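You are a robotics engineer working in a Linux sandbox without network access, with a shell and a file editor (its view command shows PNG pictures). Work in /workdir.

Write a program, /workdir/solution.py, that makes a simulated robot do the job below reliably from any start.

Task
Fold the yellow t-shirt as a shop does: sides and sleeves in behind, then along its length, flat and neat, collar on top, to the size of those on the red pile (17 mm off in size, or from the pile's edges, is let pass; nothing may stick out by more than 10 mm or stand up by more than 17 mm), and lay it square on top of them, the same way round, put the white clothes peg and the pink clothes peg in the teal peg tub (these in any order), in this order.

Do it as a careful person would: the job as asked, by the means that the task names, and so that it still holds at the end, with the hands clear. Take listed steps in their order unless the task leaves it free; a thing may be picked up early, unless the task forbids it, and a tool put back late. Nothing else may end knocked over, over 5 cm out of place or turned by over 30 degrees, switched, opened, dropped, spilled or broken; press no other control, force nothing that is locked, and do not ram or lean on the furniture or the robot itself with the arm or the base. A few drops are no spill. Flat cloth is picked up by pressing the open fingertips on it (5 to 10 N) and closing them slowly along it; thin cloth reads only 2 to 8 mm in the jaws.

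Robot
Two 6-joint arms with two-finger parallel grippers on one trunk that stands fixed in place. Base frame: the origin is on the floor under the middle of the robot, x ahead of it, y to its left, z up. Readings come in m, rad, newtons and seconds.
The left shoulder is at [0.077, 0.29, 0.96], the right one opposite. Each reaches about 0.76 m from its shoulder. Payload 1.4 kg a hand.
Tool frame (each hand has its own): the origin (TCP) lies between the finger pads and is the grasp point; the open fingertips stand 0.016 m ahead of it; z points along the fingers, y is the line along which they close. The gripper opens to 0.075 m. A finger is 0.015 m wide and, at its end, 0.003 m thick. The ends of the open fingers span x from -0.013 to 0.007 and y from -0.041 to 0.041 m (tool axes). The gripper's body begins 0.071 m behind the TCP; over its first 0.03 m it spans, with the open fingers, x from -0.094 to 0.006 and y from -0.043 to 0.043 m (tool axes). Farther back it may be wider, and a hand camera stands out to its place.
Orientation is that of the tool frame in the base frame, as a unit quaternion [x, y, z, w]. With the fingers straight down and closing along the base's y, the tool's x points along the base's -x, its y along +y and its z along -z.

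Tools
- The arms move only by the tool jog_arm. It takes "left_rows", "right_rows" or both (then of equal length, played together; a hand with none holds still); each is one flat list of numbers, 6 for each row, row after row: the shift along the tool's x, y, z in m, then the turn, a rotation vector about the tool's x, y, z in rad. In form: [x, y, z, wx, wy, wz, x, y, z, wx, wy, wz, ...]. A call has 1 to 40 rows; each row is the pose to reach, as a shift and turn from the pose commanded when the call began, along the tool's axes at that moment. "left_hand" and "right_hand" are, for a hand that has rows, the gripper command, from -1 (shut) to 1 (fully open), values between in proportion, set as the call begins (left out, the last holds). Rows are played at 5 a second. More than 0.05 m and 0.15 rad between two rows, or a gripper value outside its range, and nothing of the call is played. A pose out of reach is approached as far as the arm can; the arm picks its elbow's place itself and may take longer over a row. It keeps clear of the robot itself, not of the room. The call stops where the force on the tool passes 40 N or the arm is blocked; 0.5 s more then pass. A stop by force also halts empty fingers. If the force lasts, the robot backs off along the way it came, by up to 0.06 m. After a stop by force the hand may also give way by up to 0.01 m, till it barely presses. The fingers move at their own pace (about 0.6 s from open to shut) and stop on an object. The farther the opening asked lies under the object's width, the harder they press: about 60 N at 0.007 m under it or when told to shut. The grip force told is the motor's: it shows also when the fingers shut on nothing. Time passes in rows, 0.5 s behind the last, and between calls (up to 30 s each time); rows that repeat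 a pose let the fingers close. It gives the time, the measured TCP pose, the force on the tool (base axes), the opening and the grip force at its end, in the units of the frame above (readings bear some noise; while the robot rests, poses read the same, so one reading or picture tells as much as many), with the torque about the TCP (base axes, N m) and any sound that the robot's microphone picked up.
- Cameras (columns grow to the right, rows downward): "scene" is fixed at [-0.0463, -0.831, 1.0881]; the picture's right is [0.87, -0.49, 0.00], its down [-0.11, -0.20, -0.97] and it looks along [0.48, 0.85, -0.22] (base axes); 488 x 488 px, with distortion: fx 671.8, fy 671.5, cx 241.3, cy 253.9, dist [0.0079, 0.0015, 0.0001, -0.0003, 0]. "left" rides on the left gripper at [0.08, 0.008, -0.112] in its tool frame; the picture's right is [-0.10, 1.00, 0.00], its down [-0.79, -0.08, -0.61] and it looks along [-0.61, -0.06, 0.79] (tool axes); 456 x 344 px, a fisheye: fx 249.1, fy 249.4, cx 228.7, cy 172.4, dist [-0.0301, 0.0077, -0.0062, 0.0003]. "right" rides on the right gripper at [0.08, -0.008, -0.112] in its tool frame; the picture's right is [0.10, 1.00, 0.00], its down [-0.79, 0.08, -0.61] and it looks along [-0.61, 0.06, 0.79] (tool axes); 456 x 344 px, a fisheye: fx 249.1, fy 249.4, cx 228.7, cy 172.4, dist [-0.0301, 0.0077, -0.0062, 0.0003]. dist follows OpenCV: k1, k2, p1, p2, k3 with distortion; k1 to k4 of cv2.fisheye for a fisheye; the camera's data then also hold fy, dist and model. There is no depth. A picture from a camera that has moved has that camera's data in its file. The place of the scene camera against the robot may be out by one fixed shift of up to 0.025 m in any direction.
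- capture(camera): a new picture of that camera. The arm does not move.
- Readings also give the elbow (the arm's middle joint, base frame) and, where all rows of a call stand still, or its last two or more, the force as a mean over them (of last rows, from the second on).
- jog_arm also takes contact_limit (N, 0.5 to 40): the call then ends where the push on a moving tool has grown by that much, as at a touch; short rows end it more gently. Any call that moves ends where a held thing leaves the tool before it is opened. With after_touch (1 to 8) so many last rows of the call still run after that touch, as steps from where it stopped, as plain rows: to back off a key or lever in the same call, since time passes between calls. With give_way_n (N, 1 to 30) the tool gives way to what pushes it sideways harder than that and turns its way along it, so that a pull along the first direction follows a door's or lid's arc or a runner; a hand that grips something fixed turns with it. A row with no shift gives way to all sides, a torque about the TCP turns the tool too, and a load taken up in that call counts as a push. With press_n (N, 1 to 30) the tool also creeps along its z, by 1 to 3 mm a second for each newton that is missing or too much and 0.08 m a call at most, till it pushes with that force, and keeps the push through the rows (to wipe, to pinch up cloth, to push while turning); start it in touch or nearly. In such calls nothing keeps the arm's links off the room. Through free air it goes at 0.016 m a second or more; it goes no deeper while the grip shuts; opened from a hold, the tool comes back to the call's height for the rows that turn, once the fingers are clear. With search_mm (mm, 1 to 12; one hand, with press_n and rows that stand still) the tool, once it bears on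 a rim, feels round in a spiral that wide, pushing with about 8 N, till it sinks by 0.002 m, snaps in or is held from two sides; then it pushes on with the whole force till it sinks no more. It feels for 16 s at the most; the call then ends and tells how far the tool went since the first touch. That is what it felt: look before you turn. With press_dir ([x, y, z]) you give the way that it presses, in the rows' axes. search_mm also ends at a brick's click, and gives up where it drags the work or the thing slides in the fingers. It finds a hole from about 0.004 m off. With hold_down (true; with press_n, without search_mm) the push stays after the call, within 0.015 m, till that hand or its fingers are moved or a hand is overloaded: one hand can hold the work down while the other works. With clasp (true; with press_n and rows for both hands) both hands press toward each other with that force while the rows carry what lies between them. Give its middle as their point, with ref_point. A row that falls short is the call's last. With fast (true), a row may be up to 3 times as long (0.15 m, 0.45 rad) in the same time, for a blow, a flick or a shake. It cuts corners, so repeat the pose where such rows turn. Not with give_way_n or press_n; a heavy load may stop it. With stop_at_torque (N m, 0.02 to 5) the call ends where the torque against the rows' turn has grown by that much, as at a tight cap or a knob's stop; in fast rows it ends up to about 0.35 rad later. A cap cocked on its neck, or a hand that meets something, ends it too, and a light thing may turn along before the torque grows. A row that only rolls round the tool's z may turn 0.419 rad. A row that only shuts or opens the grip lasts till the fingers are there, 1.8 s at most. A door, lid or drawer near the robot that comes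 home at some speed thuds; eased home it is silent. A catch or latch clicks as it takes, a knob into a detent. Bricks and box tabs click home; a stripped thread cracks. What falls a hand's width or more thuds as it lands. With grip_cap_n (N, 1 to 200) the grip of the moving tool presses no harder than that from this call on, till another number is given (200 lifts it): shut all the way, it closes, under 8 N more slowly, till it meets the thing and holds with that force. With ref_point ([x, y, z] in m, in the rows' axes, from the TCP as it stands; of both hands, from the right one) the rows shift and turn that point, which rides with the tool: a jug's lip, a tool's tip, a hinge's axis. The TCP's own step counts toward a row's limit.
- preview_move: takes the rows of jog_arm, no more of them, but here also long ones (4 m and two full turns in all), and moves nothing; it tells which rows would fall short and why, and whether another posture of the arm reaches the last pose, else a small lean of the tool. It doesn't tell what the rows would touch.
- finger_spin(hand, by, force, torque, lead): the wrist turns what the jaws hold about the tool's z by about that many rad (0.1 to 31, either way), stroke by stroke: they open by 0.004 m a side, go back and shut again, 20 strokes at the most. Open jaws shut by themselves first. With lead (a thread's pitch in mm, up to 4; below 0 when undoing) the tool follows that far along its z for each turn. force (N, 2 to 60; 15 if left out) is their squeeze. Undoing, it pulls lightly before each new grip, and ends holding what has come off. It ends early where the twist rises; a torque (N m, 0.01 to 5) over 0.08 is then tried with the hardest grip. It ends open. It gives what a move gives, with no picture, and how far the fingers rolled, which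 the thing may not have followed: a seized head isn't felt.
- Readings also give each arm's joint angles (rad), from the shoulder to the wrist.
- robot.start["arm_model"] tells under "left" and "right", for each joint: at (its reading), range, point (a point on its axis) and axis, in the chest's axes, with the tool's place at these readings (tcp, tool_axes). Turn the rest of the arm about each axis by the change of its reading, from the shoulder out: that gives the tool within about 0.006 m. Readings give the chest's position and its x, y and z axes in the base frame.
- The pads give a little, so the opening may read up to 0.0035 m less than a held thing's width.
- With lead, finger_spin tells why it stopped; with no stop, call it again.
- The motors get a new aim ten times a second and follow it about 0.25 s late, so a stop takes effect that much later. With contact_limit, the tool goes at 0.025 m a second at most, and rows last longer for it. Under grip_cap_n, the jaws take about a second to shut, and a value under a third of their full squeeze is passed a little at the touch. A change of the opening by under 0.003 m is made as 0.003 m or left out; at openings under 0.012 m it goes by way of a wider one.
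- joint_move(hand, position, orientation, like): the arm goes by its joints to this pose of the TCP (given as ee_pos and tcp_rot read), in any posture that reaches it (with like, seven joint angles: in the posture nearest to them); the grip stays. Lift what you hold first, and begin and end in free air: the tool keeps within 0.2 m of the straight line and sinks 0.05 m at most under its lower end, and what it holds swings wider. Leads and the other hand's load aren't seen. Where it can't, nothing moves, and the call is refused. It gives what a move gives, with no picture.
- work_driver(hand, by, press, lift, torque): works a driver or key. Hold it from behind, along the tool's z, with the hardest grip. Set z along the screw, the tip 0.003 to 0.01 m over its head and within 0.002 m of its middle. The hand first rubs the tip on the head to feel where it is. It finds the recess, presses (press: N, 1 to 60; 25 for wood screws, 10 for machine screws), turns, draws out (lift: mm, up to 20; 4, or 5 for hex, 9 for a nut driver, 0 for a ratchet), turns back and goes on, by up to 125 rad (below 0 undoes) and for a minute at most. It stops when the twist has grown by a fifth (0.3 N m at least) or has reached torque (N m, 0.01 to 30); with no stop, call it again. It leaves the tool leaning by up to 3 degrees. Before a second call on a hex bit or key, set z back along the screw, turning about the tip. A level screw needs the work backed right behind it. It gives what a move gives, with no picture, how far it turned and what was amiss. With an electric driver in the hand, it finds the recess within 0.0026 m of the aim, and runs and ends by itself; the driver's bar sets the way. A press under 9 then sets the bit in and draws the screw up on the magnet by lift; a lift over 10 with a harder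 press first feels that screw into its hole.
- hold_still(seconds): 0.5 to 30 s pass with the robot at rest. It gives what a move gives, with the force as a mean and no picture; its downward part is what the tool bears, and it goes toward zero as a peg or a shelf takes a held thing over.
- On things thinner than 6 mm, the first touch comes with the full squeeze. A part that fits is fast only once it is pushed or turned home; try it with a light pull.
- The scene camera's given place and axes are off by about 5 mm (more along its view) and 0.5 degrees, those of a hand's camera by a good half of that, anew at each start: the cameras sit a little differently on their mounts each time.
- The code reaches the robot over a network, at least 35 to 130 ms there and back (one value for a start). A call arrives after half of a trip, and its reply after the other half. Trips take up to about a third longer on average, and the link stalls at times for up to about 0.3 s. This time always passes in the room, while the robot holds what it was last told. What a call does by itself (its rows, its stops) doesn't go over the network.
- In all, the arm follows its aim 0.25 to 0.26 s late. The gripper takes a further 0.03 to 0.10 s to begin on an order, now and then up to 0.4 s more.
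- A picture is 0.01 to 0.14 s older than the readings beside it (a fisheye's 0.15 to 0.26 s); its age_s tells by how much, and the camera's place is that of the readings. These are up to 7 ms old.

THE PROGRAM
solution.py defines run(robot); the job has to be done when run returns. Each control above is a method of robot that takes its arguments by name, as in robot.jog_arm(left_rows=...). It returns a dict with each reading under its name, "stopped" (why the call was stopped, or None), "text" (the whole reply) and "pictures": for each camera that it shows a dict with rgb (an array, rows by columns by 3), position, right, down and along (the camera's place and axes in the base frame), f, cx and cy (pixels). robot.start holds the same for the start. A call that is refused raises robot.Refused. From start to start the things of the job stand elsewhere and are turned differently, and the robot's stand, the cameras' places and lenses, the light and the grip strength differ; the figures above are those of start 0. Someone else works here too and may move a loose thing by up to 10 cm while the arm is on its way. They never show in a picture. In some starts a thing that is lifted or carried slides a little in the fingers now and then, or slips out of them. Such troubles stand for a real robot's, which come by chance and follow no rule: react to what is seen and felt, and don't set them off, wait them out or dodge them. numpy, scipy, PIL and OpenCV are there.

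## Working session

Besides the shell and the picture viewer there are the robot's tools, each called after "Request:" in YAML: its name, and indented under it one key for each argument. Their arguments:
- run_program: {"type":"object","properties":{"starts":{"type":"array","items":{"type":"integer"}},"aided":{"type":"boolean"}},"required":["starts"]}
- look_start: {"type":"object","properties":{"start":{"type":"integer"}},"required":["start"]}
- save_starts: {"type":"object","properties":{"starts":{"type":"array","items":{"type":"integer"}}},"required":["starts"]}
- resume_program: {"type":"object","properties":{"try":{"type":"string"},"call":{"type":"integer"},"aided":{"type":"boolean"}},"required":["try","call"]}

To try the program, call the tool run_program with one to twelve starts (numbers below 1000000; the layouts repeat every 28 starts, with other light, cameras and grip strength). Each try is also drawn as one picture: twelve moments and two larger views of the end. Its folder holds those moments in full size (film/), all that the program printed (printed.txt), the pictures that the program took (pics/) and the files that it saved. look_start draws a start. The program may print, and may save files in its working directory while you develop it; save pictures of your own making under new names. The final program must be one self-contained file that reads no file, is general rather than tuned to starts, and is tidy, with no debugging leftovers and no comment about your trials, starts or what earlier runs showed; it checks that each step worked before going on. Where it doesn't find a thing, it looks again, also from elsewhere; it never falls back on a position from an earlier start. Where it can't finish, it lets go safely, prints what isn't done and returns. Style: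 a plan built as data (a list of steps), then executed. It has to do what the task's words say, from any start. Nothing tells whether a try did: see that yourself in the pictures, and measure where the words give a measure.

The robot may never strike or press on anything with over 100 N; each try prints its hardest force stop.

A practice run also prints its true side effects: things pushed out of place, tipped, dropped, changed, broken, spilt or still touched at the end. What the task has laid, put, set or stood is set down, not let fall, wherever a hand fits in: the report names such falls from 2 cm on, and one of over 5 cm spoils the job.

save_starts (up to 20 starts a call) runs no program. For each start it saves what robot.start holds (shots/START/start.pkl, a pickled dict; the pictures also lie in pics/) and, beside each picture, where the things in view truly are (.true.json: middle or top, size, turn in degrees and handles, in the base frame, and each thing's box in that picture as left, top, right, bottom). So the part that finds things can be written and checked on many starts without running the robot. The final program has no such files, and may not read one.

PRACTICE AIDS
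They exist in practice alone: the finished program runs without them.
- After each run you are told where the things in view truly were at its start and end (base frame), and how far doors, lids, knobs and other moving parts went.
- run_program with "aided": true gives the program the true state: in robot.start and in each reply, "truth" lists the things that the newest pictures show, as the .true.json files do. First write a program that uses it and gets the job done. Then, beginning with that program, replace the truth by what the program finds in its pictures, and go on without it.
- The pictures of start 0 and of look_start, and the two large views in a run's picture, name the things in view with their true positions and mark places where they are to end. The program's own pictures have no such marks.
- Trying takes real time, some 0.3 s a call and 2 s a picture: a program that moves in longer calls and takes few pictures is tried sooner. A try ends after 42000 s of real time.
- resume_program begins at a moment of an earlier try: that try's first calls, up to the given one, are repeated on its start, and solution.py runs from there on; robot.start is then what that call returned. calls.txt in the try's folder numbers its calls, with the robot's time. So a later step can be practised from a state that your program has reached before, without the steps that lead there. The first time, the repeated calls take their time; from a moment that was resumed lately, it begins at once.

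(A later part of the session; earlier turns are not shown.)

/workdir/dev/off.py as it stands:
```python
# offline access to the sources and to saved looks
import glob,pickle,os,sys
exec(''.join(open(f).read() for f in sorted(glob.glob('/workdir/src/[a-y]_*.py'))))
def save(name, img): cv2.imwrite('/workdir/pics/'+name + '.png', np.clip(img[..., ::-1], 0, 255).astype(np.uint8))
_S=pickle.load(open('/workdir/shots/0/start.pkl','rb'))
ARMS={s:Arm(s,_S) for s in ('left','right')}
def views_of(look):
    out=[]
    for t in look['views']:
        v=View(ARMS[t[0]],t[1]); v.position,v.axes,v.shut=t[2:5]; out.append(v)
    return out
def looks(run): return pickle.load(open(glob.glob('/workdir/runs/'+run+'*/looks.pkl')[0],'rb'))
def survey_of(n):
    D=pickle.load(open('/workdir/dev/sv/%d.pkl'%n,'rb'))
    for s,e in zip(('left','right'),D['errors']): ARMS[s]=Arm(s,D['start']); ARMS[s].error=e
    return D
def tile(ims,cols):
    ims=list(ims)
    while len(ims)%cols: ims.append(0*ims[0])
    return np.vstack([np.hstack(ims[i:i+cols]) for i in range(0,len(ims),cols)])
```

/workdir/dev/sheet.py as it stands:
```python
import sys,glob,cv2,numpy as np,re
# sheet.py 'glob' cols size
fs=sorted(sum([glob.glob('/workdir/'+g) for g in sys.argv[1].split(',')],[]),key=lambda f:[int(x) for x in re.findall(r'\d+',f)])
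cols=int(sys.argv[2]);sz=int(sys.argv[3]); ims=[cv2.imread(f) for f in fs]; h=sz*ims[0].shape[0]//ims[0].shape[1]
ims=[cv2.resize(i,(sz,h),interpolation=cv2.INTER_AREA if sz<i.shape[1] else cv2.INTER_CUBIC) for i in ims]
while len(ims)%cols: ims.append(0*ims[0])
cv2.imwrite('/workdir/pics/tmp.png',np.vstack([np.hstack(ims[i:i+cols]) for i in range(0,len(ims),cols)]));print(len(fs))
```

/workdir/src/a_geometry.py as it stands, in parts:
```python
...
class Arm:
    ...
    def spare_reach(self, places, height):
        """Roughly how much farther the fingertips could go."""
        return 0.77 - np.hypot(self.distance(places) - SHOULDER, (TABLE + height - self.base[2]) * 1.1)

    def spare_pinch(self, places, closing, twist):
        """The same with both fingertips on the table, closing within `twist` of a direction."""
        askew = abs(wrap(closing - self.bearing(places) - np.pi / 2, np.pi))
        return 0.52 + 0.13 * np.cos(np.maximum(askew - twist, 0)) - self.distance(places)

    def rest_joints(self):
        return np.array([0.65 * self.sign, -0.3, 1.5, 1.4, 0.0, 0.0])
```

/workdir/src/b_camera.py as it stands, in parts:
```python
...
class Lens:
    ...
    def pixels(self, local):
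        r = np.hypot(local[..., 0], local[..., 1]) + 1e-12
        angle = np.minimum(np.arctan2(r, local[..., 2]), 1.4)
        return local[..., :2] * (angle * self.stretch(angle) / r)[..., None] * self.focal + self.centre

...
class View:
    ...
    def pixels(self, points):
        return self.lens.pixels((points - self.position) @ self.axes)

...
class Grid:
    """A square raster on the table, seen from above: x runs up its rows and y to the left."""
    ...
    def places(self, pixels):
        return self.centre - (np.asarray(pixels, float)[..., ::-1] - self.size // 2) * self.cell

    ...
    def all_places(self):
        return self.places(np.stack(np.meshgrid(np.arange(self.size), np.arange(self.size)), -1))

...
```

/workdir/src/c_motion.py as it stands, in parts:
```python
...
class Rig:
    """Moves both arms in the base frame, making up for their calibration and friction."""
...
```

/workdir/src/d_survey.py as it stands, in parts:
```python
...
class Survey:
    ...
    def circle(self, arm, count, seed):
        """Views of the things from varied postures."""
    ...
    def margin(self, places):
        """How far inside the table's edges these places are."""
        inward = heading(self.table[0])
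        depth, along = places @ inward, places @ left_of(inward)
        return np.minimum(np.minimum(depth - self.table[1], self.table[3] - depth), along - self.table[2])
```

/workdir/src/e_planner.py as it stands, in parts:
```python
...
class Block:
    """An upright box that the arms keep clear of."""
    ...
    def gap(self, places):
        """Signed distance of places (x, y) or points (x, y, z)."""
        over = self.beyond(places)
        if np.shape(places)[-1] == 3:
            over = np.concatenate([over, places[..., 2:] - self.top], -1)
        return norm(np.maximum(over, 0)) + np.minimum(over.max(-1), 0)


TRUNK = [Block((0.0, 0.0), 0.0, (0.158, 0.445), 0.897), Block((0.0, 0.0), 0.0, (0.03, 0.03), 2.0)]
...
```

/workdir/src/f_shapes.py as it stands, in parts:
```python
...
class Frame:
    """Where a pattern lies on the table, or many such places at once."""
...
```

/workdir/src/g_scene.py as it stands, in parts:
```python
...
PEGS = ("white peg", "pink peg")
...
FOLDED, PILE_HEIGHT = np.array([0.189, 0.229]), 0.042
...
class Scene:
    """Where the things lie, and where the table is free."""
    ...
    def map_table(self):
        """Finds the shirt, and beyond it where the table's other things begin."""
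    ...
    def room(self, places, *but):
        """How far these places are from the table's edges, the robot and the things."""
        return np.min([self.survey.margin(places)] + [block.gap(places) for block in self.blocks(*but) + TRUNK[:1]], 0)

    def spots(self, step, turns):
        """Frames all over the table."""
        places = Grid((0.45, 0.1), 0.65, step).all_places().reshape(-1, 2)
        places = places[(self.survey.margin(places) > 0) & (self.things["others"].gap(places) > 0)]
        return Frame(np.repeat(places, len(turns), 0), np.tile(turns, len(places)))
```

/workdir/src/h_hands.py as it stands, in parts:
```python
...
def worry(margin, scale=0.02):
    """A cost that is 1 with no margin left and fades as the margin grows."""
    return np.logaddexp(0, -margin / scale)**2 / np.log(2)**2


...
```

Request:
run_program:
  starts: [0,1,3,4,8,12,20,21,24,25,26,5]
  aided: true

```text
start 0: the program ran to its end; ended at 208 s after 160 calls; force stops 0; side effects: none; picture: runs/028_start0/film.png
truly, at the start (base frame, m): yellow t-shirt middle [0.548, 0.274, 0.766], its own corners (two of the hem, then the upper outer ends) [[0.567, 0.274, 0.741], [0.516, 0.317, 0.741], [0.483, 0.344, 0.745], [0.635, 0.227, 0.741]], the middle of its top edge [0.51, 0.383, 0.741], 24% lying open; white clothes peg middle [0.462, 0.08, 0.748], turned -107.0 degrees; teal peg tub top [0.381, -0.232, 0.744], turned -80.0 degrees; pink clothes peg middle [0.395, -0.083, 0.748], turned -3.0 degrees; teal peg tub middle [0.381, -0.232, 0.76], turned -80.0 degrees; folded red t-shirt middle [0.592, -0.113, 0.771], turned -83.0 degrees; folded red t-shirt middle [0.592, -0.105, 0.75], turned -85.0 degrees
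truly, at the end (base frame, m): yellow t-shirt middle [0.548, 0.274, 0.766], its own corners (two of the hem, then the upper outer ends) [[0.567, 0.274, 0.741], [0.516, 0.317, 0.741], [0.483, 0.344, 0.745], [0.635, 0.227, 0.741]], the middle of its top edge [0.51, 0.383, 0.741], 24% lying open; white clothes peg middle [0.391, -0.223, 0.752], turned 102.0 degrees; teal peg tub top [0.38, -0.233, 0.744], turned -80.0 degrees; pink clothes peg middle [0.364, -0.239, 0.752], turned -81.0 degrees; teal peg tub middle [0.38, -0.233, 0.76], turned -80.0 degrees; folded red t-shirt middle [0.591, -0.111, 0.771], turned -83.0 degrees; folded red t-shirt middle [0.592, -0.105, 0.75], turned -85.0 degrees
truly, parts that move: top dark chest of drawers dark drawer slides from 0 (shut) to 313 (open) mm: 0 at the start, 0 to 0 on the way, 0 at the end

start 1: the program ran to its end; ended at 182 s after 142 calls; force stops 0; side effects: none; picture: runs/028_start1/film.png
truly, at the start (base frame, m): yellow t-shirt middle [0.54, 0.334, 0.766], its own corners (two of the hem, then the upper outer ends) [[0.558, 0.327, 0.741], [0.524, 0.385, 0.741], [0.503, 0.421, 0.745], [0.606, 0.26, 0.741]], the middle of its top edge [0.541, 0.449, 0.741], 24% lying open; white clothes peg middle [0.339, 0.044, 0.748], turned 112.0 degrees; teal peg tub top [0.341, -0.218, 0.744], turned -83.0 degrees; pink clothes peg middle [0.394, -0.064, 0.748], turned 43.0 degrees; teal peg tub middle [0.341, -0.218, 0.76], turned -83.0 degrees; folded red t-shirt middle [0.611, -0.092, 0.771], turned -105.0 degrees; folded red t-shirt middle [0.609, -0.089, 0.75], turned -108.0 degrees
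truly, at the end (base frame, m): yellow t-shirt middle [0.54, 0.334, 0.766], its own corners (two of the hem, then the upper outer ends) [[0.558, 0.327, 0.741], [0.524, 0.385, 0.741], [0.503, 0.421, 0.745], [0.606, 0.26, 0.741]], the middle of its top edge [0.541, 0.449, 0.741], 24% lying open; white clothes peg middle [0.349, -0.217, 0.752], turned 89.0 degrees; teal peg tub top [0.338, -0.218, 0.744], turned -83.0 degrees; pink clothes peg middle [0.321, -0.224, 0.753], turned -78.0 degrees; teal peg tub middle [0.338, -0.218, 0.76], turned -83.0 degrees; folded red t-shirt middle [0.611, -0.092, 0.771], turned -105.0 degrees; folded red t-shirt middle [0.609, -0.089, 0.75], turned -108.0 degrees
truly, parts that move: top dark chest of drawers dark drawer slides from 0 (shut) to 313 (open) mm: 0 at the start, 0 to 0 on the way, 0 at the end

start 3: the program ran to its end; ended at 182 s after 148 calls; force stops 0; side effects: none; picture: runs/028_start3/film.png
truly, at the start (base frame, m): yellow t-shirt middle [0.596, 0.038, 0.766], its own corners (two of the hem, then the upper outer ends) [[0.612, 0.028, 0.741], [0.588, 0.091, 0.741], [0.572, 0.13, 0.745], [0.649, -0.045, 0.741]], the middle of its top edge [0.614, 0.151, 0.741], 24% lying open; white clothes peg middle [0.333, -0.132, 0.748], turned 33.0 degrees; teal peg tub top [0.374, -0.352, 0.744], turned -104.0 degrees; pink clothes peg middle [0.379, -0.244, 0.748], turned 145.0 degrees; teal peg tub middle [0.374, -0.352, 0.76], turned -104.0 degrees; folded red t-shirt middle [0.599, -0.29, 0.771], turned -81.0 degrees; folded red t-shirt middle [0.598, -0.281, 0.75], turned -84.0 degrees
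truly, at the end (base frame, m): yellow t-shirt middle [0.596, 0.038, 0.766], its own corners (two of the hem, then the upper outer ends) [[0.612, 0.028, 0.741], [0.588, 0.091, 0.741], [0.572, 0.13, 0.745], [0.649, -0.045, 0.741]], the middle of its top edge [0.614, 0.151, 0.741], 24% lying open; white clothes peg middle [0.368, -0.339, 0.753], turned 64.0 degrees; teal peg tub top [0.376, -0.352, 0.744], turned -104.0 degrees; pink clothes peg middle [0.39, -0.351, 0.752], turned 76.0 degrees; teal peg tub middle [0.376, -0.352, 0.76], turned -104.0 degrees; folded red t-shirt middle [0.599, -0.29, 0.771], turned -81.0 degrees; folded red t-shirt middle [0.598, -0.281, 0.75], turned -84.0 degrees; brass oil cup middle [0.37, 0.575, 0.758], turned 180.0 degrees; brass oil cup middle [0.37, 0.647, 0.758], turned 180.0 degrees
truly, parts that move: top dark chest of drawers dark drawer slides from 0 (shut) to 313 (open) mm: 0 at the start, 0 to 0 on the way, 0 at the end

start 4: the program ran to its end; ended at 206 s after 162 calls; force stops 0; side effects: none; picture: runs/028_start4/film.png
truly, at the start (base frame, m): yellow t-shirt middle [0.471, 0.214, 0.766], its own corners (two of the hem, then the upper outer ends) [[0.49, 0.211, 0.741], [0.446, 0.261, 0.741], [0.418, 0.293, 0.745], [0.549, 0.154, 0.741]], the middle of its top edge [0.45, 0.327, 0.741], 24% lying open; white clothes peg middle [0.412, 0.062, 0.748], turned -171.0 degrees; teal peg tub top [0.357, -0.208, 0.744], turned -90.0 degrees; pink clothes peg middle [0.349, -0.091, 0.748], turned -65.0 degrees; teal peg tub middle [0.357, -0.208, 0.76], turned -90.0 degrees; folded red t-shirt middle [0.607, -0.126, 0.771], turned -90.0 degrees; folded red t-shirt middle [0.606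, -0.123, 0.75], turned -93.0 degrees
truly, at the end (base frame, m): yellow t-shirt middle [0.471, 0.214, 0.766], its own corners (two of the hem, then the upper outer ends) [[0.49, 0.211, 0.741], [0.446, 0.261, 0.741], [0.418, 0.293, 0.745], [0.549, 0.154, 0.741]], the middle of its top edge [0.45, 0.327, 0.741], 24% lying open; white clothes peg middle [0.383, -0.178, 0.748], turned 72.0 degrees; teal peg tub top [0.14, -0.274, 0.004], turned -1.0 degrees; pink clothes peg middle [0.285, -0.205, 0.748], turned -84.0 degrees; folded red t-shirt middle [0.607, -0.126, 0.771], turned -90.0 degrees; folded red t-shirt middle [0.606, -0.123, 0.75], turned -93.0 degrees
truly, parts that move: top dark chest of drawers dark drawer slides from 0 (shut) to 313 (open) mm: 0 at the start, 0 to 0 on the way, 0 at the end

start 8: the program ran to its end; ended at 195 s after 144 calls; force stops 0; side effects: none; picture: runs/028_start8/film.png
truly, at the start (base frame, m): yellow t-shirt middle [0.507, 0.295, 0.766], its own corners (two of the hem, then the upper outer ends) [[0.521, 0.283, 0.741], [0.511, 0.349, 0.741], [0.504, 0.39, 0.745], [0.541, 0.203, 0.741]], the middle of its top edge [0.549, 0.402, 0.741], 24% lying open; white clothes peg middle [0.318, 0.006, 0.748], turned -90.0 degrees; teal peg tub top [0.337, -0.217, 0.744], turned -102.0 degrees; pink clothes peg middle [0.44, 0.005, 0.748], turned -2.0 degrees; teal peg tub middle [0.337, -0.217, 0.76], turned -102.0 degrees; folded red t-shirt middle [0.567, -0.151, 0.771], turned -90.0 degrees; folded red t-shirt middle [0.565, -0.149, 0.75], turned -93.0 degrees
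truly, at the end (base frame, m): yellow t-shirt middle [0.507, 0.295, 0.766], its own corners (two of the hem, then the upper outer ends) [[0.521, 0.283, 0.741], [0.511, 0.349, 0.741], [0.504, 0.39, 0.745], [0.541, 0.203, 0.741]], the middle of its top edge [0.549, 0.402, 0.741], 24% lying open; white clothes peg middle [0.311, -0.207, 0.753], turned -100.0 degrees; teal peg tub top [0.334, -0.216, 0.744], turned -102.0 degrees; pink clothes peg middle [0.348, -0.214, 0.752], turned -102.0 degrees; teal peg tub middle [0.334, -0.216, 0.76], turned -102.0 degrees; folded red t-shirt middle [0.567, -0.151, 0.771], turned -90.0 degrees; folded red t-shirt middle [0.565, -0.149, 0.75], turned -93.0 degrees
truly, parts that move: top dark chest of drawers dark drawer slides from 0 (shut) to 313 (open) mm: 0 at the start, 0 to 0 on the way, 0 at the end

start 12: the program ran to its end; ended at 191 s after 152 calls; force stops 0; side effects: none; picture: runs/028_start12/film.png
truly, at the start (base frame, m): yellow t-shirt middle [0.492, 0.261, 0.766], its own corners (two of the hem, then the upper outer ends) [[0.511, 0.261, 0.741], [0.46, 0.304, 0.741], [0.427, 0.33, 0.745], [0.579, 0.214, 0.741]], the middle of its top edge [0.453, 0.369, 0.741], 24% lying open; white clothes peg middle [0.396, 0.067, 0.748], turned 21.0 degrees; teal peg tub top [0.37, -0.201, 0.744], turned -126.0 degrees; pink clothes peg middle [0.365, -0.018, 0.748], turned -23.0 degrees; teal peg tub middle [0.37, -0.201, 0.76], turned -126.0 degrees; folded red t-shirt middle [0.626, -0.048, 0.771], turned -96.0 degrees; folded red t-shirt middle [0.624, -0.05, 0.75], turned -99.0 degrees
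truly, at the end (base frame, m): yellow t-shirt middle [0.492, 0.261, 0.766], its own corners (two of the hem, then the upper outer ends) [[0.511, 0.261, 0.741], [0.46, 0.304, 0.741], [0.427, 0.33, 0.745], [0.579, 0.214, 0.741]], the middle of its top edge [0.453, 0.369, 0.741], 24% lying open; white clothes peg middle [0.347, -0.19, 0.752], turned 52.0 degrees; teal peg tub top [0.368, -0.2, 0.744], turned -127.0 degrees; pink clothes peg middle [0.373, -0.204, 0.752], turned 53.0 degrees; teal peg tub middle [0.368, -0.2, 0.76], turned -127.0 degrees; folded red t-shirt middle [0.626, -0.048, 0.771], turned -96.0 degrees; folded red t-shirt middle [0.624, -0.05, 0.75], turned -99.0 degrees
truly, parts that move: top dark chest of drawers dark drawer slides from 0 (shut) to 313 (open) mm: 0 at the start, 0 to 0 on the way, 0 at the end; second dark chest of drawers dark drawer slides from 0 (shut) to 313 (open) mm: 0 at the start, 0 to 0 on the way, 0 at the end

start 20: the program ran to its end; ended at 195 s after 148 calls; force stops 0; side effects: none; picture: runs/028_start20/film.png
truly, at the start (base frame, m): yellow t-shirt middle [0.534, 0.133, 0.766], its own corners (two of the hem, then the upper outer ends) [[0.553, 0.13, 0.741], [0.506, 0.179, 0.741], [0.477, 0.209, 0.745], [0.615, 0.076, 0.741]], the middle of its top edge [0.507, 0.245, 0.741], 24% lying open; white clothes peg middle [0.283, -0.176, 0.748], turned 86.0 degrees; teal peg tub top [0.327, -0.292, 0.744], turned 103.0 degrees; pink clothes peg middle [0.372, -0.088, 0.748], turned -104.0 degrees; teal peg tub middle [0.327, -0.292, 0.76], turned 103.0 degrees; folded red t-shirt middle [0.58, -0.114, 0.771], turned -61.0 degrees; folded red t-shirt middle [0.576, -0.116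, 0.75], turned -64.0 degrees
truly, at the end (base frame, m): yellow t-shirt middle [0.534, 0.133, 0.766], its own corners (two of the hem, then the upper outer ends) [[0.553, 0.13, 0.741], [0.506, 0.179, 0.741], [0.477, 0.209, 0.745], [0.615, 0.076, 0.741]], the middle of its top edge [0.507, 0.245, 0.741], 24% lying open; white clothes peg middle [0.343, -0.288, 0.752], turned 106.0 degrees; teal peg tub top [0.322, -0.293, 0.744], turned 103.0 degrees; pink clothes peg middle [0.311, -0.303, 0.752], turned 105.0 degrees; teal peg tub middle [0.322, -0.293, 0.76], turned 103.0 degrees; folded red t-shirt middle [0.58, -0.114, 0.771], turned -61.0 degrees; folded red t-shirt middle [0.576, -0.116, 0.75], turned -64.0 degrees
truly, parts that move: top dark chest of drawers dark drawer slides from 0 (shut) to 313 (open) mm: 0 at the start, 0 to 0 on the way, 0 at the end

start 21: the program ran to its end; ended at 180 s after 138 calls; force stops 0; side effects: none; picture: runs/028_start21/film.png
truly, at the start (base frame, m): yellow t-shirt middle [0.456, 0.114, 0.766], its own corners (two of the hem, then the upper outer ends) [[0.471, 0.102, 0.741], [0.458, 0.168, 0.741], [0.45, 0.209, 0.745], [0.494, 0.023, 0.741]], the middle of its top edge [0.495, 0.223, 0.741], 24% lying open; white clothes peg middle [0.365, -0.126, 0.748], turned -116.0 degrees; teal peg tub top [0.35, -0.314, 0.744], turned -94.0 degrees; pink clothes peg middle [0.339, -0.209, 0.748], turned 16.0 degrees; teal peg tub middle [0.35, -0.314, 0.76], turned -94.0 degrees; folded red t-shirt middle [0.566, -0.133, 0.771], turned -61.0 degrees; folded red t-shirt middle [0.563, -0.135, 0.75], turned -63.0 degrees
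truly, at the end (base frame, m): yellow t-shirt middle [0.456, 0.114, 0.766], its own corners (two of the hem, then the upper outer ends) [[0.471, 0.102, 0.741], [0.458, 0.168, 0.741], [0.45, 0.209, 0.745], [0.494, 0.023, 0.741]], the middle of its top edge [0.495, 0.223, 0.741], 24% lying open; white clothes peg middle [0.29, -0.29, 0.752], turned 67.0 degrees; teal peg tub top [0.275, -0.281, 0.744], turned -112.0 degrees; pink clothes peg middle [0.354, -0.317, 0.748], turned -87.0 degrees; teal peg tub middle [0.275, -0.281, 0.76], turned -112.0 degrees; folded red t-shirt middle [0.566, -0.133, 0.771], turned -61.0 degrees; folded red t-shirt middle [0.563, -0.135, 0.75], turned -63.0 degrees
truly, parts that move: top dark chest of drawers dark drawer slides from 0 (shut) to 313 (open) mm: 0 at the start, 0 to 0 on the way, 0 at the end

start 24: the program ran to its end; ended at 181 s after 138 calls; force stops 0; side effects: none; picture: runs/028_start24/film.png
truly, at the start (base frame, m): yellow t-shirt middle [0.603, 0.07, 0.766], its own corners (two of the hem, then the upper outer ends) [[0.622, 0.071, 0.741], [0.568, 0.11, 0.741], [0.533, 0.134, 0.745], [0.693, 0.029, 0.741]], the middle of its top edge [0.556, 0.175, 0.741], 24% lying open; white clothes peg middle [0.494, -0.101, 0.748], turned -68.0 degrees; teal peg tub top [0.454, -0.288, 0.744], turned -66.0 degrees; pink clothes peg middle [0.418, -0.145, 0.748], turned 150.0 degrees; teal peg tub middle [0.454, -0.288, 0.76], turned -66.0 degrees; folded red t-shirt middle [0.678, -0.182, 0.771], turned -100.0 degrees; folded red t-shirt middle [0.676, -0.183, 0.75], turned -103.0 degrees
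truly, at the end (base frame, m): yellow t-shirt middle [0.603, 0.07, 0.766], its own corners (two of the hem, then the upper outer ends) [[0.622, 0.071, 0.741], [0.568, 0.11, 0.741], [0.533, 0.134, 0.745], [0.693, 0.029, 0.741]], the middle of its top edge [0.556, 0.175, 0.741], 24% lying open; white clothes peg middle [0.47, -0.29, 0.752], turned -71.0 degrees; teal peg tub top [0.453, -0.288, 0.744], turned -66.0 degrees; pink clothes peg middle [0.444, -0.295, 0.752], turned 113.0 degrees; teal peg tub middle [0.453, -0.288, 0.76], turned -66.0 degrees; folded red t-shirt middle [0.678, -0.182, 0.771], turned -100.0 degrees; folded red t-shirt middle [0.676, -0.183, 0.75], turned -103.0 degrees; brass oil cup middle [0.42, 0.625, 0.758], turned 180.0 degrees
truly, parts that move: top dark chest of drawers dark drawer slides from 0 (shut) to 313 (open) mm: 0 at the start, 0 to 0 on the way, 0 at the end

start 25: the program ran to its end; ended at 185 s after 142 calls; force stops 0; side effects: none; picture: runs/028_start25/film.png
truly, at the start (base frame, m): yellow t-shirt middle [0.54, 0.303, 0.766], its own corners (two of the hem, then the upper outer ends) [[0.555, 0.291, 0.741], [0.54, 0.356, 0.741], [0.529, 0.397, 0.745], [0.582, 0.213, 0.741]], the middle of its top edge [0.573, 0.413, 0.741], 24% lying open; white clothes peg middle [0.323, 0.061, 0.748], turned 61.0 degrees; teal peg tub top [0.387, -0.203, 0.744], turned -97.0 degrees; pink clothes peg middle [0.355, -0.1, 0.748], turned 172.0 degrees; teal peg tub middle [0.387, -0.203, 0.76], turned -97.0 degrees; folded red t-shirt middle [0.592, -0.079, 0.771], turned -84.0 degrees; folded red t-shirt middle [0.593, -0.072, 0.75], turned -87.0 degrees
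truly, at the end (base frame, m): yellow t-shirt middle [0.54, 0.303, 0.766], its own corners (two of the hem, then the upper outer ends) [[0.555, 0.291, 0.741], [0.54, 0.356, 0.741], [0.529, 0.397, 0.745], [0.582, 0.213, 0.741]], the middle of its top edge [0.573, 0.413, 0.741], 24% lying open; white clothes peg middle [0.369, -0.213, 0.752], turned -96.0 degrees; teal peg tub top [0.384, -0.202, 0.744], turned -97.0 degrees; pink clothes peg middle [0.39, -0.203, 0.752], turned 83.0 degrees; teal peg tub middle [0.384, -0.202, 0.76], turned -97.0 degrees; folded red t-shirt middle [0.592, -0.079, 0.771], turned -84.0 degrees; folded red t-shirt middle [0.593, -0.072, 0.75], turned -87.0 degrees
truly, parts that move: top dark chest of drawers dark drawer slides from 0 (shut) to 313 (open) mm: 0 at the start, 0 to 0 on the way, 0 at the end

start 26: the program ran to its end; ended at 179 s after 138 calls; force stops 0; side effects: none; picture: runs/028_start26/film.png
truly, at the start (base frame, m): yellow t-shirt middle [0.621, 0.062, 0.766], its own corners (two of the hem, then the upper outer ends) [[0.64, 0.064, 0.741], [0.585, 0.101, 0.741], [0.55, 0.125, 0.745], [0.712, 0.024, 0.741]], the middle of its top edge [0.572, 0.166, 0.741], 24% lying open; white clothes peg middle [0.368, -0.093, 0.748], turned 87.0 degrees; teal peg tub top [0.43, -0.31, 0.744], turned -90.0 degrees; pink clothes peg middle [0.438, -0.194, 0.748], turned -164.0 degrees; teal peg tub middle [0.43, -0.31, 0.76], turned -90.0 degrees; folded red t-shirt middle [0.644, -0.289, 0.771], turned -78.0 degrees; folded red t-shirt middle [0.644, -0.28, 0.75], turned -81.0 degrees
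truly, at the end (base frame, m): yellow t-shirt middle [0.621, 0.062, 0.766], its own corners (two of the hem, then the upper outer ends) [[0.64, 0.064, 0.741], [0.585, 0.101, 0.741], [0.55, 0.125, 0.745], [0.712, 0.024, 0.741]], the middle of its top edge [0.572, 0.166, 0.741], 24% lying open; white clothes peg middle [0.446, -0.303, 0.752], turned 96.0 degrees; teal peg tub top [0.429, -0.31, 0.744], turned -90.0 degrees; pink clothes peg middle [0.416, -0.31, 0.752], turned -88.0 degrees; teal peg tub middle [0.429, -0.31, 0.76], turned -90.0 degrees; folded red t-shirt middle [0.644, -0.289, 0.771], turned -78.0 degrees; folded red t-shirt middle [0.644, -0.28, 0.75], turned -81.0 degrees; brass oil cup middle [0.42, 0.625, 0.758], turned 180.0 degrees

start 5: the program ran to its end; ended at 191 s after 146 calls; force stops 0; side effects: none; picture: runs/028_start5/film.png
truly, at the start (base frame, m): yellow t-shirt middle [0.381, 0.432, 0.766], its own corners (two of the hem, then the upper outer ends) [[0.4, 0.437, 0.741], [0.339, 0.465, 0.741], [0.3, 0.481, 0.745], [0.478, 0.411, 0.741]], the middle of its top edge [0.315, 0.526, 0.741], 24% lying open; white clothes peg middle [0.443, 0.189, 0.748], turned 49.0 degrees; teal peg tub top [0.614, 0.092, 0.744], turned -63.0 degrees; pink clothes peg middle [0.523, 0.15, 0.748], turned 42.0 degrees
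truly, at the end (base frame, m): yellow t-shirt middle [0.381, 0.432, 0.766], its own corners (two of the hem, then the upper outer ends) [[0.4, 0.437, 0.741], [0.339, 0.465, 0.741], [0.3, 0.481, 0.745], [0.478, 0.411, 0.741]], the middle of its top edge [0.315, 0.526, 0.741], 24% lying open; white clothes peg middle [0.633, 0.113, 0.752], turned -56.0 degrees; teal peg tub top [0.611, 0.1, 0.744], turned -58.0 degrees; pink clothes peg middle [0.601, 0.102, 0.752], turned -58.0 degrees; teal peg tub middle [0.611, 0.1, 0.76], turned -58.0 degrees; folded red t-shirt middle [0.712, 0.317, 0.771], turned -36.0 degrees; folded red t-shirt middle [0.705, 0.323, 0.75], turned -38.0 degrees
```

```bash
cd /workdir && for n in 4 21; do echo == $n; tail -n 17 runs/028_start$n/log.txt | cut -c1-170; done; grep -h '!!\|TROUBLE\|False' runs/028*/log.txt | cut -c1-220; python3 dev/sheet.py 'runs/028*/look0.png,runs/028*/look1.png' 8 220
```

```text
== 4
[110|144|c121]   at pink peg [0.454, -0.248] -0.1
[113|149|c124]   at white peg [0.421, 0.057] 0.15
[113|149|c124]   course r 29 25 0.2
[117|156|c128]   pinch True [18.1] [[-1.0, 4.0, 2.0]]
[121|160|c129]   follow True [18.1] [[-2.0, 2.0, 20.0]]
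[123|164|c132]   at white peg [0.435, -0.25] -0.8
[126|168|c136]   at tub [0.354, -0.214] 1.57
[128|171|c138]   at white peg [0.437, -0.249] -0.75
[128|171|c138]   course r 22 14 1.1
[131|176|c141]   pinch True [20.2] [[3.0, 3.0, 4.0]]
[136|179|c142]   follow True [20.2] [[-4.0, -2.0, -2.0]]
[144|189|c151]   at tub [0.298, -0.204] -1.56
[147|194|c155]   at pink peg [0.359, -0.25] 1.55
[147|194|c155]   course r 21 15 2.4
[149|198|c157]    !! jog_arm None ['heard: thud']
[151|199|c158]   pinch True [18.1] [[-6.0, 0.0, -1.0]]
[153|202|c159]   follow True [18.1] [[-4.0, -2.0, -0.0]]
== 21
[97|125|c104]   follow True [18.3] [[1.0, -2.0, 4.0]]
[100|128|c107]   at pink peg [0.618, -0.342] -0.59
[101|130|c109]   at white peg [0.354, -0.12] 1.13
[102|130|c109]   course r 28 24 0.8
[105|136|c112]   pinch True [18.0] [[-2.0, 0.0, -1.0]]
[108|140|c113]   follow True [18.0] [[2.0, 2.0, 0.0]]
[111|144|c116]   at white peg [0.506, -0.342] -0.74
[114|148|c120]   at tub [0.338, -0.314] 1.51
[115|151|c122]   at white peg [0.506, -0.344] -0.75
[115|151|c122]   course r 24 26 0.1
[118|156|c125]   pinch True [18.0] [[-0.0, -0.0, 2.0]]
[120|159|c126]   follow True [18.0] [[-3.0, -2.0, -2.0]]
[123|163|c129]   at tub [0.33, -0.309] 1.53
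[126|166|c131]   at pink peg [0.616, -0.344] -0.59
[127|166|c131]   course r 27 46 0.1
[129|171|c134]   pinch True [18.3] [[-1.0, 1.0, -2.0]]
[133|175|c135]   follow True [18.6] [[11.0, -1.0, 4.0]]
[120|160|c130]   pinch False [45.1] [[-20.0, 11.0, 104.0]]
[131|174|c140]   pinch False [45.1] [[-11.0, 4.0, 108.0]]
[118|156|c130]   pinch False [44.5] [[-11.0, 8.0, 105.0]]
[105|138|c113]   pinch False [44.5] [[-0.0, 4.0, 109.0]]
[102|129|c113]   pinch False [44.8] [[4.0, 2.0, 110.0]]
[94|122|c106]   pinch False [45.1] [[1.0, 3.0, 111.0]]
[149|198|c157]    !! jog_arm None ['heard: thud']
24
```

View /workdir/pics/tmp.png

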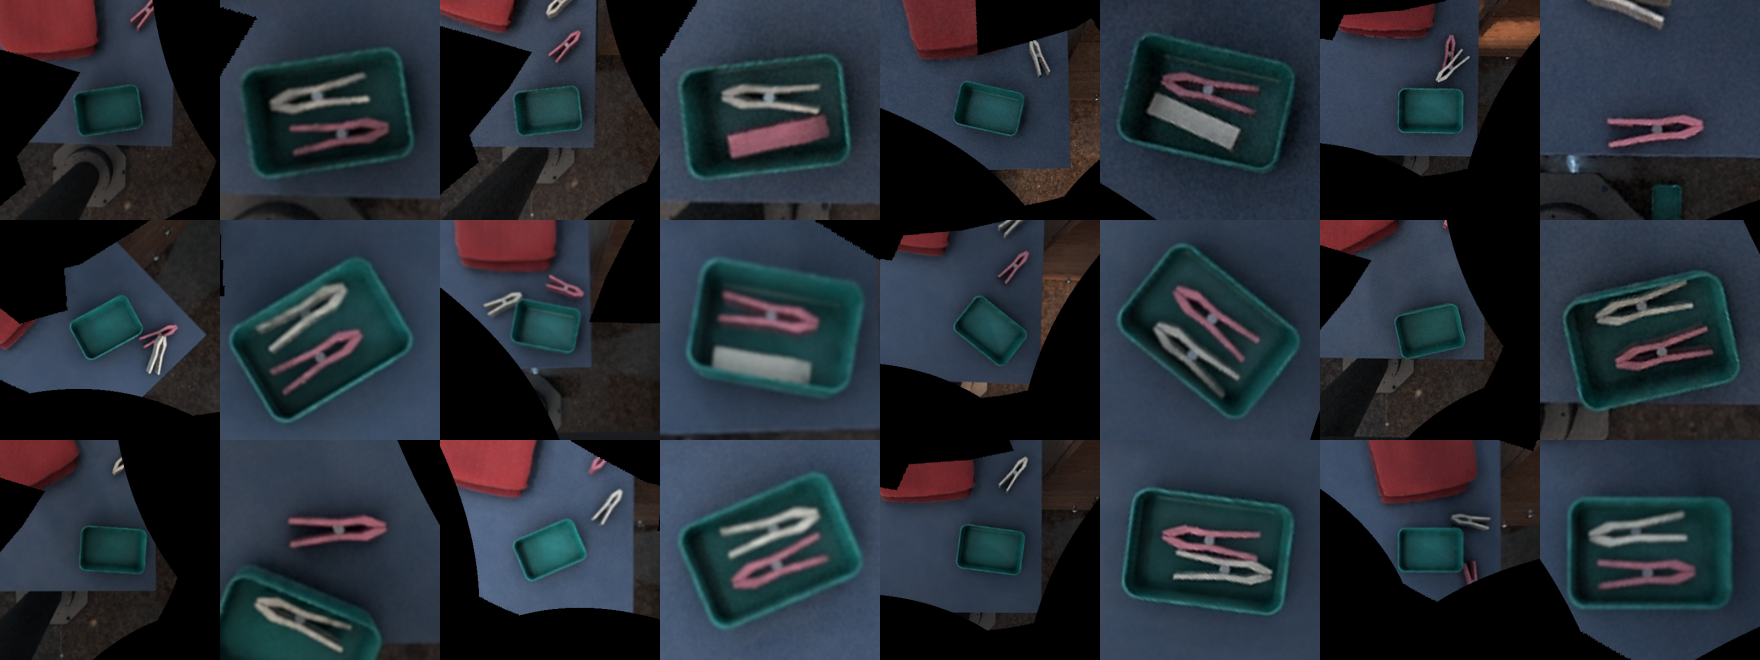

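```bash
cd /workdir && grep -B2 -A1 'pinch False' runs/028*/log.txt | grep ' at ' | cut -c6-110; ls runs/028_start21/film | tr '\n' ' '; tail -n 8 runs/028_start21/calls.txt | cut -c1-150
```

```text
028_start0/log.txt-[117|153|c126]   at white peg [0.64, -0.31] -0.53
028_start0/log.txt-[122|163|c132]   at tub [0.382, -0.243] -1.41
028_start0/log.txt-[126|167|c136]   at white peg [0.571, -0.272] -0.51
028_start0/log.txt-[132|176|c142]   at tub [0.381, -0.244] -1.41
028_start12/log.txt-[114|148|c126]   at white peg [0.567, -0.25] -0.87
028_start12/log.txt-[119|157|c132]   at tub [0.353, -0.217] 0.9
028_start20/log.txt-[100|131|c109]   at pink peg [0.371, -0.089] 1.32
028_start20/log.txt-[108|142|c117]   at pink peg [0.36, -0.001] 1.31
028_start3/log.txt-[97|122|c109]   at white peg [0.337, -0.125] 0.59
028_start3/log.txt-[105|133|c117]   at white peg [0.356, -0.208] 0.53
028_start4/log.txt-[90|115|c102]   at pink peg [0.35, -0.093] -1.16
028_start4/log.txt-[99|130|c112]   at pink peg [0.398, -0.064] -1.01
00_0s.png 01_12s.png 02_30s.png 03_44s.png 04_57s.png 05_75s.png 06_89s.png 07_108s.png 08_125s.png 09_140s.png 10_166s.png 11_180s.png 131 166.2 s capture
132 168.2 s jog_arm
133 170.0 s jog_arm
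134 171.4 s jog_arm
135 175.2 s jog_arm
136 177.1 s jog_arm
137 179.9 s jog_arm
138 180.0 s capture
```

View /workdir/runs/028_start21/film.png

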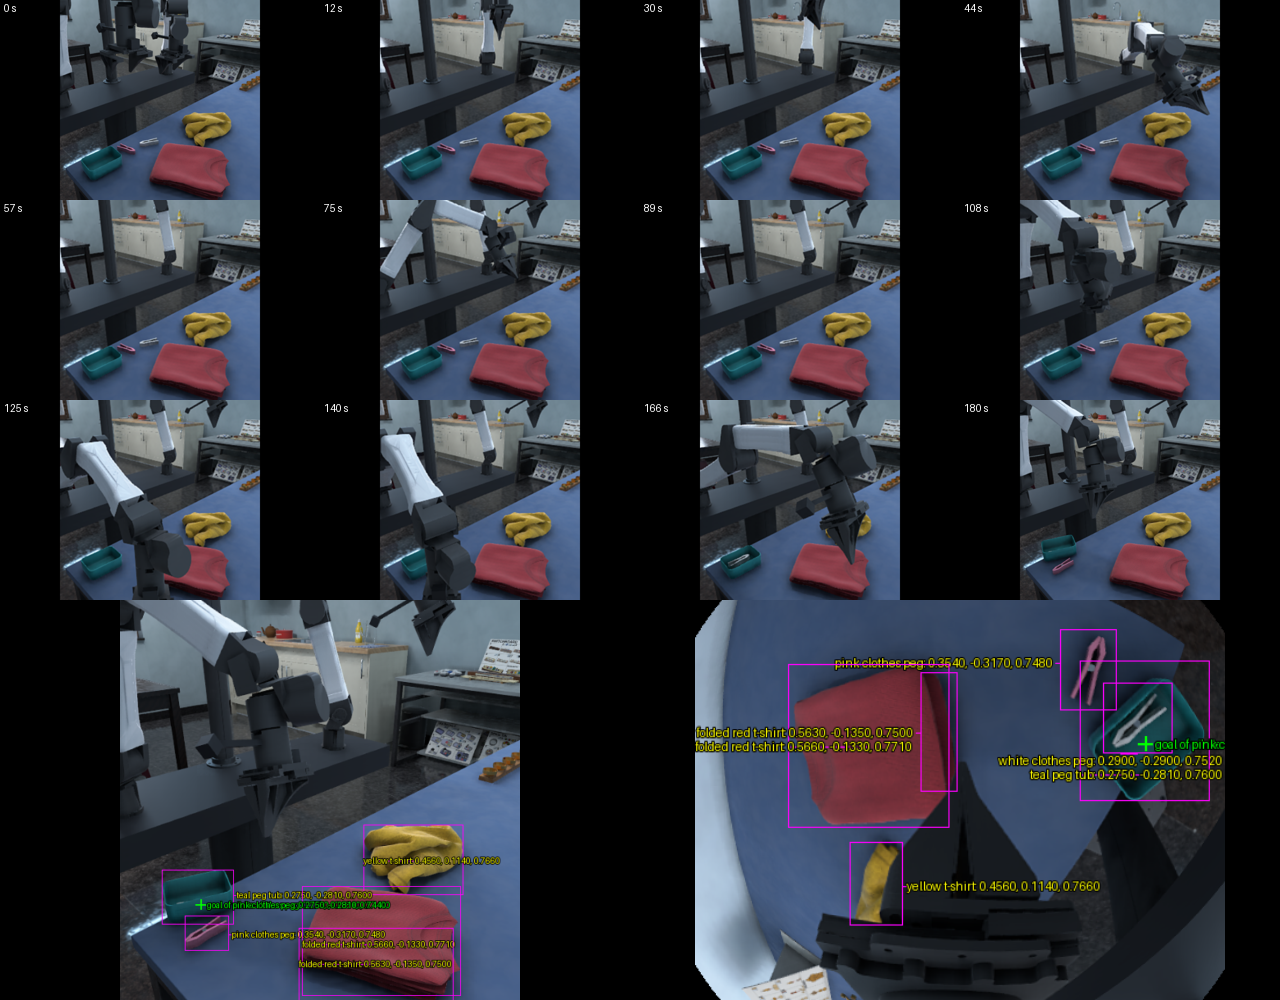

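```bash
cd /workdir
cat >> dev/off.py <<'EOF'
class _Robot: start=_S
_RIG=[]
def scene_of(n):
    if not _RIG: _RIG.append(Rig(_Robot))
    sc=Scene(_RIG[0]); D = pickle.load(open('/workdir/dev/scene/%d.pkl' % n, 'rb')); sc.rig.left.error, sc.rig.right.error = D['errors']; sc.survey.table, sc.survey.places, sc.heap = D['table'], D['places'], D['heap']
    sc.pile = Frame(*D['pile']); sc.things = {k: Block(**b) for k, b in D['things'].items()}
    for a in sc.rig.arms: a.aim=a.rest_joints()
    return sc
def draw_scene(sc,g):
    P=g.all_places(); im=np.zeros(P.shape[:2]+(3,),np.uint8); im[sc.survey.margin(P)>0]=(60,80,110)
    for k,b in list(sc.things.items())+[('t',TRUNK[0])]: im[b.gap(P)<0]={'pile':(190,50,50),'tub':(0,150,130)}.get(k,(130,130,130))
    for a in sc.rig.arms: cv2.circle(im,tuple(g.pixels(a.base).astype(int)),int(.65/g.cell),(0,160,0))
    return im
EOF
cat > /tmp/g.py <<'EOF'
exec(open('/workdir/dev/off.py').read())
for n in (2,6,11,13,14,15,16,17,18,19,22):
    D=survey_of(n); sc=scene_of(0); sv=sc.survey; sv.views=views_of(D); sv.table=D['table']; sv.places=D['places']; sc.things={}; sc.map_table(); T=D['truth']
    t=np.radians(T['folded red t-shirt']['yaw']); sc.things['pile']=Block(sv.places['pile'],t,FOLDED/2,.782); sc.things['tub']=Block(sv.places['tub'],np.radians(T['teal peg tub']['yaw']),(.055,.038),.78)
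    pickle.dump(dict(errors=D['errors'], table=sv.table, places=sv.places, heap=sc.heap, pile=(sv.places['pile'], t), things={k: vars(b) for k, b in sc.things.items()}), open('/workdir/dev/scene/%d.pkl' % n, 'wb'))
EOF
python3 /tmp/g.py
cat > /tmp/h.py <<'EOF'
exec(open('/workdir/dev/off.py').read())
ims=[]
for n in (0,1,3,4,6,8,12,19,20,21,22,24,25,26,11,13,14,16,17,2,5,15,18):
    sc=scene_of(n); l,r=sc.rig.arms; F=sc.spots(.015,np.radians(np.arange(60,300,5))); room=lambda p: sc.room(p,*PEGS)
    F=F[np.min([room(F(p)) for p in ((.097,0),(.097,.41),(-.16,0),(-.24,.31))],0)>-.02]; best=[]
    M0=dict(foot=np.min([room(F(p)) for p in ((.097,0),(.097,.2),(.097,.41),(-.16,0),(-.24,.31),(-.137,.394),(-.05,.437),(.05,.437))],0)-.025,
        lay=np.minimum(l.spare_reach(F(-.28,.012),.36),r.spare_reach(F(-.28,.39),.36)), T=r.spare_pinch(F(-.226,.313),F.turn+.5,.3),H=l.spare_pinch(F(-.147,.014),F.turn+.6,.6),
        sh=np.minimum(l.spare_pinch(F(.083,.4),F.turn+.85,.2),r.spare_pinch(F(-.083,.4),F.turn-.85,.2)))
    for d in (0,.05,.1,.15,.2,.25):
        M=dict(M0,tow=np.min([l.spare_reach(F(.083,.42+d),.08)-.04,r.spare_reach(F(-.083,.42+d),.08),F(.083,.42+d)[:,0]-.2,F(-.083,.42+d)[:,0]-.2],0),pack=np.min([room(F(x,.29+d)) for x in (-.095,0,.095)],0)-.01,
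           carry=np.minimum(r.spare_pinch(F(-.085,.045+d),F.turn,.25),l.spare_pinch(F(.085,.045+d),F.turn,.25)))
        c=sum(worry(m) for m in M.values())+d*2; i=c.argmin(); best.append((c[i],d,F[i],{k:round(m[i]*100,1) for k,m in M.items() if m[i]<.02}))
    c,d,f,M=min(best,key=lambda b:b[0]); print(n,'front',sc.survey.table[1].round(2),round(c,1),d,round(np.degrees(f.turn)),' '.join('%s %s'%kv for kv in M.items()),'|',[round(b[0]) for b in best])
    g=Grid((.5,.1),.55,.005); im=draw_scene(sc,g)
    cv2.polylines(im,[g.pixels(f([(.097,0),(.097,.41),(0,.43),(-.137,.394),(-.24,.31),(-.195,.24),(-.16,.258),(-.16,0)])).astype(np.int32)],True,(255,255,0)); cv2.polylines(im,[g.pixels(f([(.095,d-.02),(.095,.205+d),(-.095,.205+d),(-.095,d-.02)])).astype(np.int32)],True,(255,255,255))
    cv2.putText(im,str(n),(5,35),0,.6,(255,255,255)); ims.append(im[20:190])
save('tmp',tile(ims,6))
EOF
python3 /tmp/h.py
```

```text
0 front 0.32 8.2 0.05 175 foot -2.2 T 0.1 sh -0.2 pack -0.9 | [12, 8, 11, 15, 24, 41]
1 front 0.27 6.1 0 165 foot -2.7 pack 0.4 | [6, 7, 8, 8, 14, 22]
3 front 0.27 4.6 0.05 60 foot -1.1 H -0.6 carry 0.3 | [6, 5, 5, 6, 8, 13]
4 front 0.27 6.2 0 165 foot -2.5 pack -0.3 | [6, 7, 8, 8, 16, 14]
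6 front 0.35 17.2 0 180 foot -4.0 T -1.8 sh 0.8 pack -2.1 | [17, 17, 19, 25, 36, 52]
8 front 0.26 6.8 0.05 65 foot -2.5 H 1.8 tow 1.4 carry -0.4 | [9, 7, 8, 12, 14, 21]
12 front 0.26 2.5 0 175 foot -0.7 pack 0.4 | [2, 4, 5, 4, 9, 13]
19 front 0.32 13.5 0.1 60 foot -2.9 H -2.3 pack 1.1 carry -1.6 | [20, 16, 14, 18, 23, 34]
20 front 0.26 5.1 0.1 160 foot -1.7 T -0.3 pack 1.5 | [6, 6, 5, 6, 10, 16]
21 front 0.25 4.9 0.1 160 foot -2.1 T 1.5 pack 1.0 | [6, 5, 5, 7, 11, 17]
22 front 0.31 16.6 0.1 165 foot -4.2 T -1.4 pack -1.9 | [22, 17, 17, 21, 36, 51]
24 front 0.3 7.9 0 170 foot -2.7 T 1.8 sh -1.1 pack 1.2 | [8, 9, 10, 13, 15, 23]
25 front 0.26 4.8 0.15 170 foot -1.4 T 0.4 tow 1.5 pack 0.2 | [5, 7, 8, 5, 9, 18]
26 front 0.31 9.3 0.05 180 foot -1.5 T -2.9 pack 0.5 | [10, 9, 9, 12, 18, 27]
11 front 0.16 3.3 0 70 foot -1.4 carry 0.8 | [3, 4, 6, 6, 18, 31]
13 front 0.21 4.6 0.05 60 foot -1.2 tow 1.1 carry -0.8 | [6, 5, 9, 12, 18, 37]
14 front 0.16 3.1 0 65 foot -1.5 carry 2.0 | [3, 5, 6, 9, 23, 40]
16 front 0.22 5.4 0.05 60 foot -1.8 tow 1.1 carry -0.8 | [7, 5, 7, 14, 22, 39]
17 front 0.17 3.1 0 60 foot -0.3 tow -0.5 carry 1.1 | [3, 4, 5, 8, 18, 32]
2 front 0.31 33.9 0.15 90 foot -1.9 H -4.0 tow -3.5 pack 0.6 carry -4.7 | [66, 50, 34, 34, 37, 58]
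5 front 0.36 61.2 0.15 90 foot -3.9 H -2.8 sh -0.4 tow -3.5 pack -0.8 carry -8.3 | [120, 101, 69, 61, 65, 83]
15 front 0.31 33.8 0.1 90 foot -4.0 H -1.2 tow -1.5 carry -6.0 | [60, 50, 34, 35, 54, 88]
18 front 0.37 64.2 0.15 90 foot -4.2 H -4.6 sh -0.2 tow -2.0 pack -2.0 carry -8.0 | [155, 123, 78, 64, 78, 121]
```

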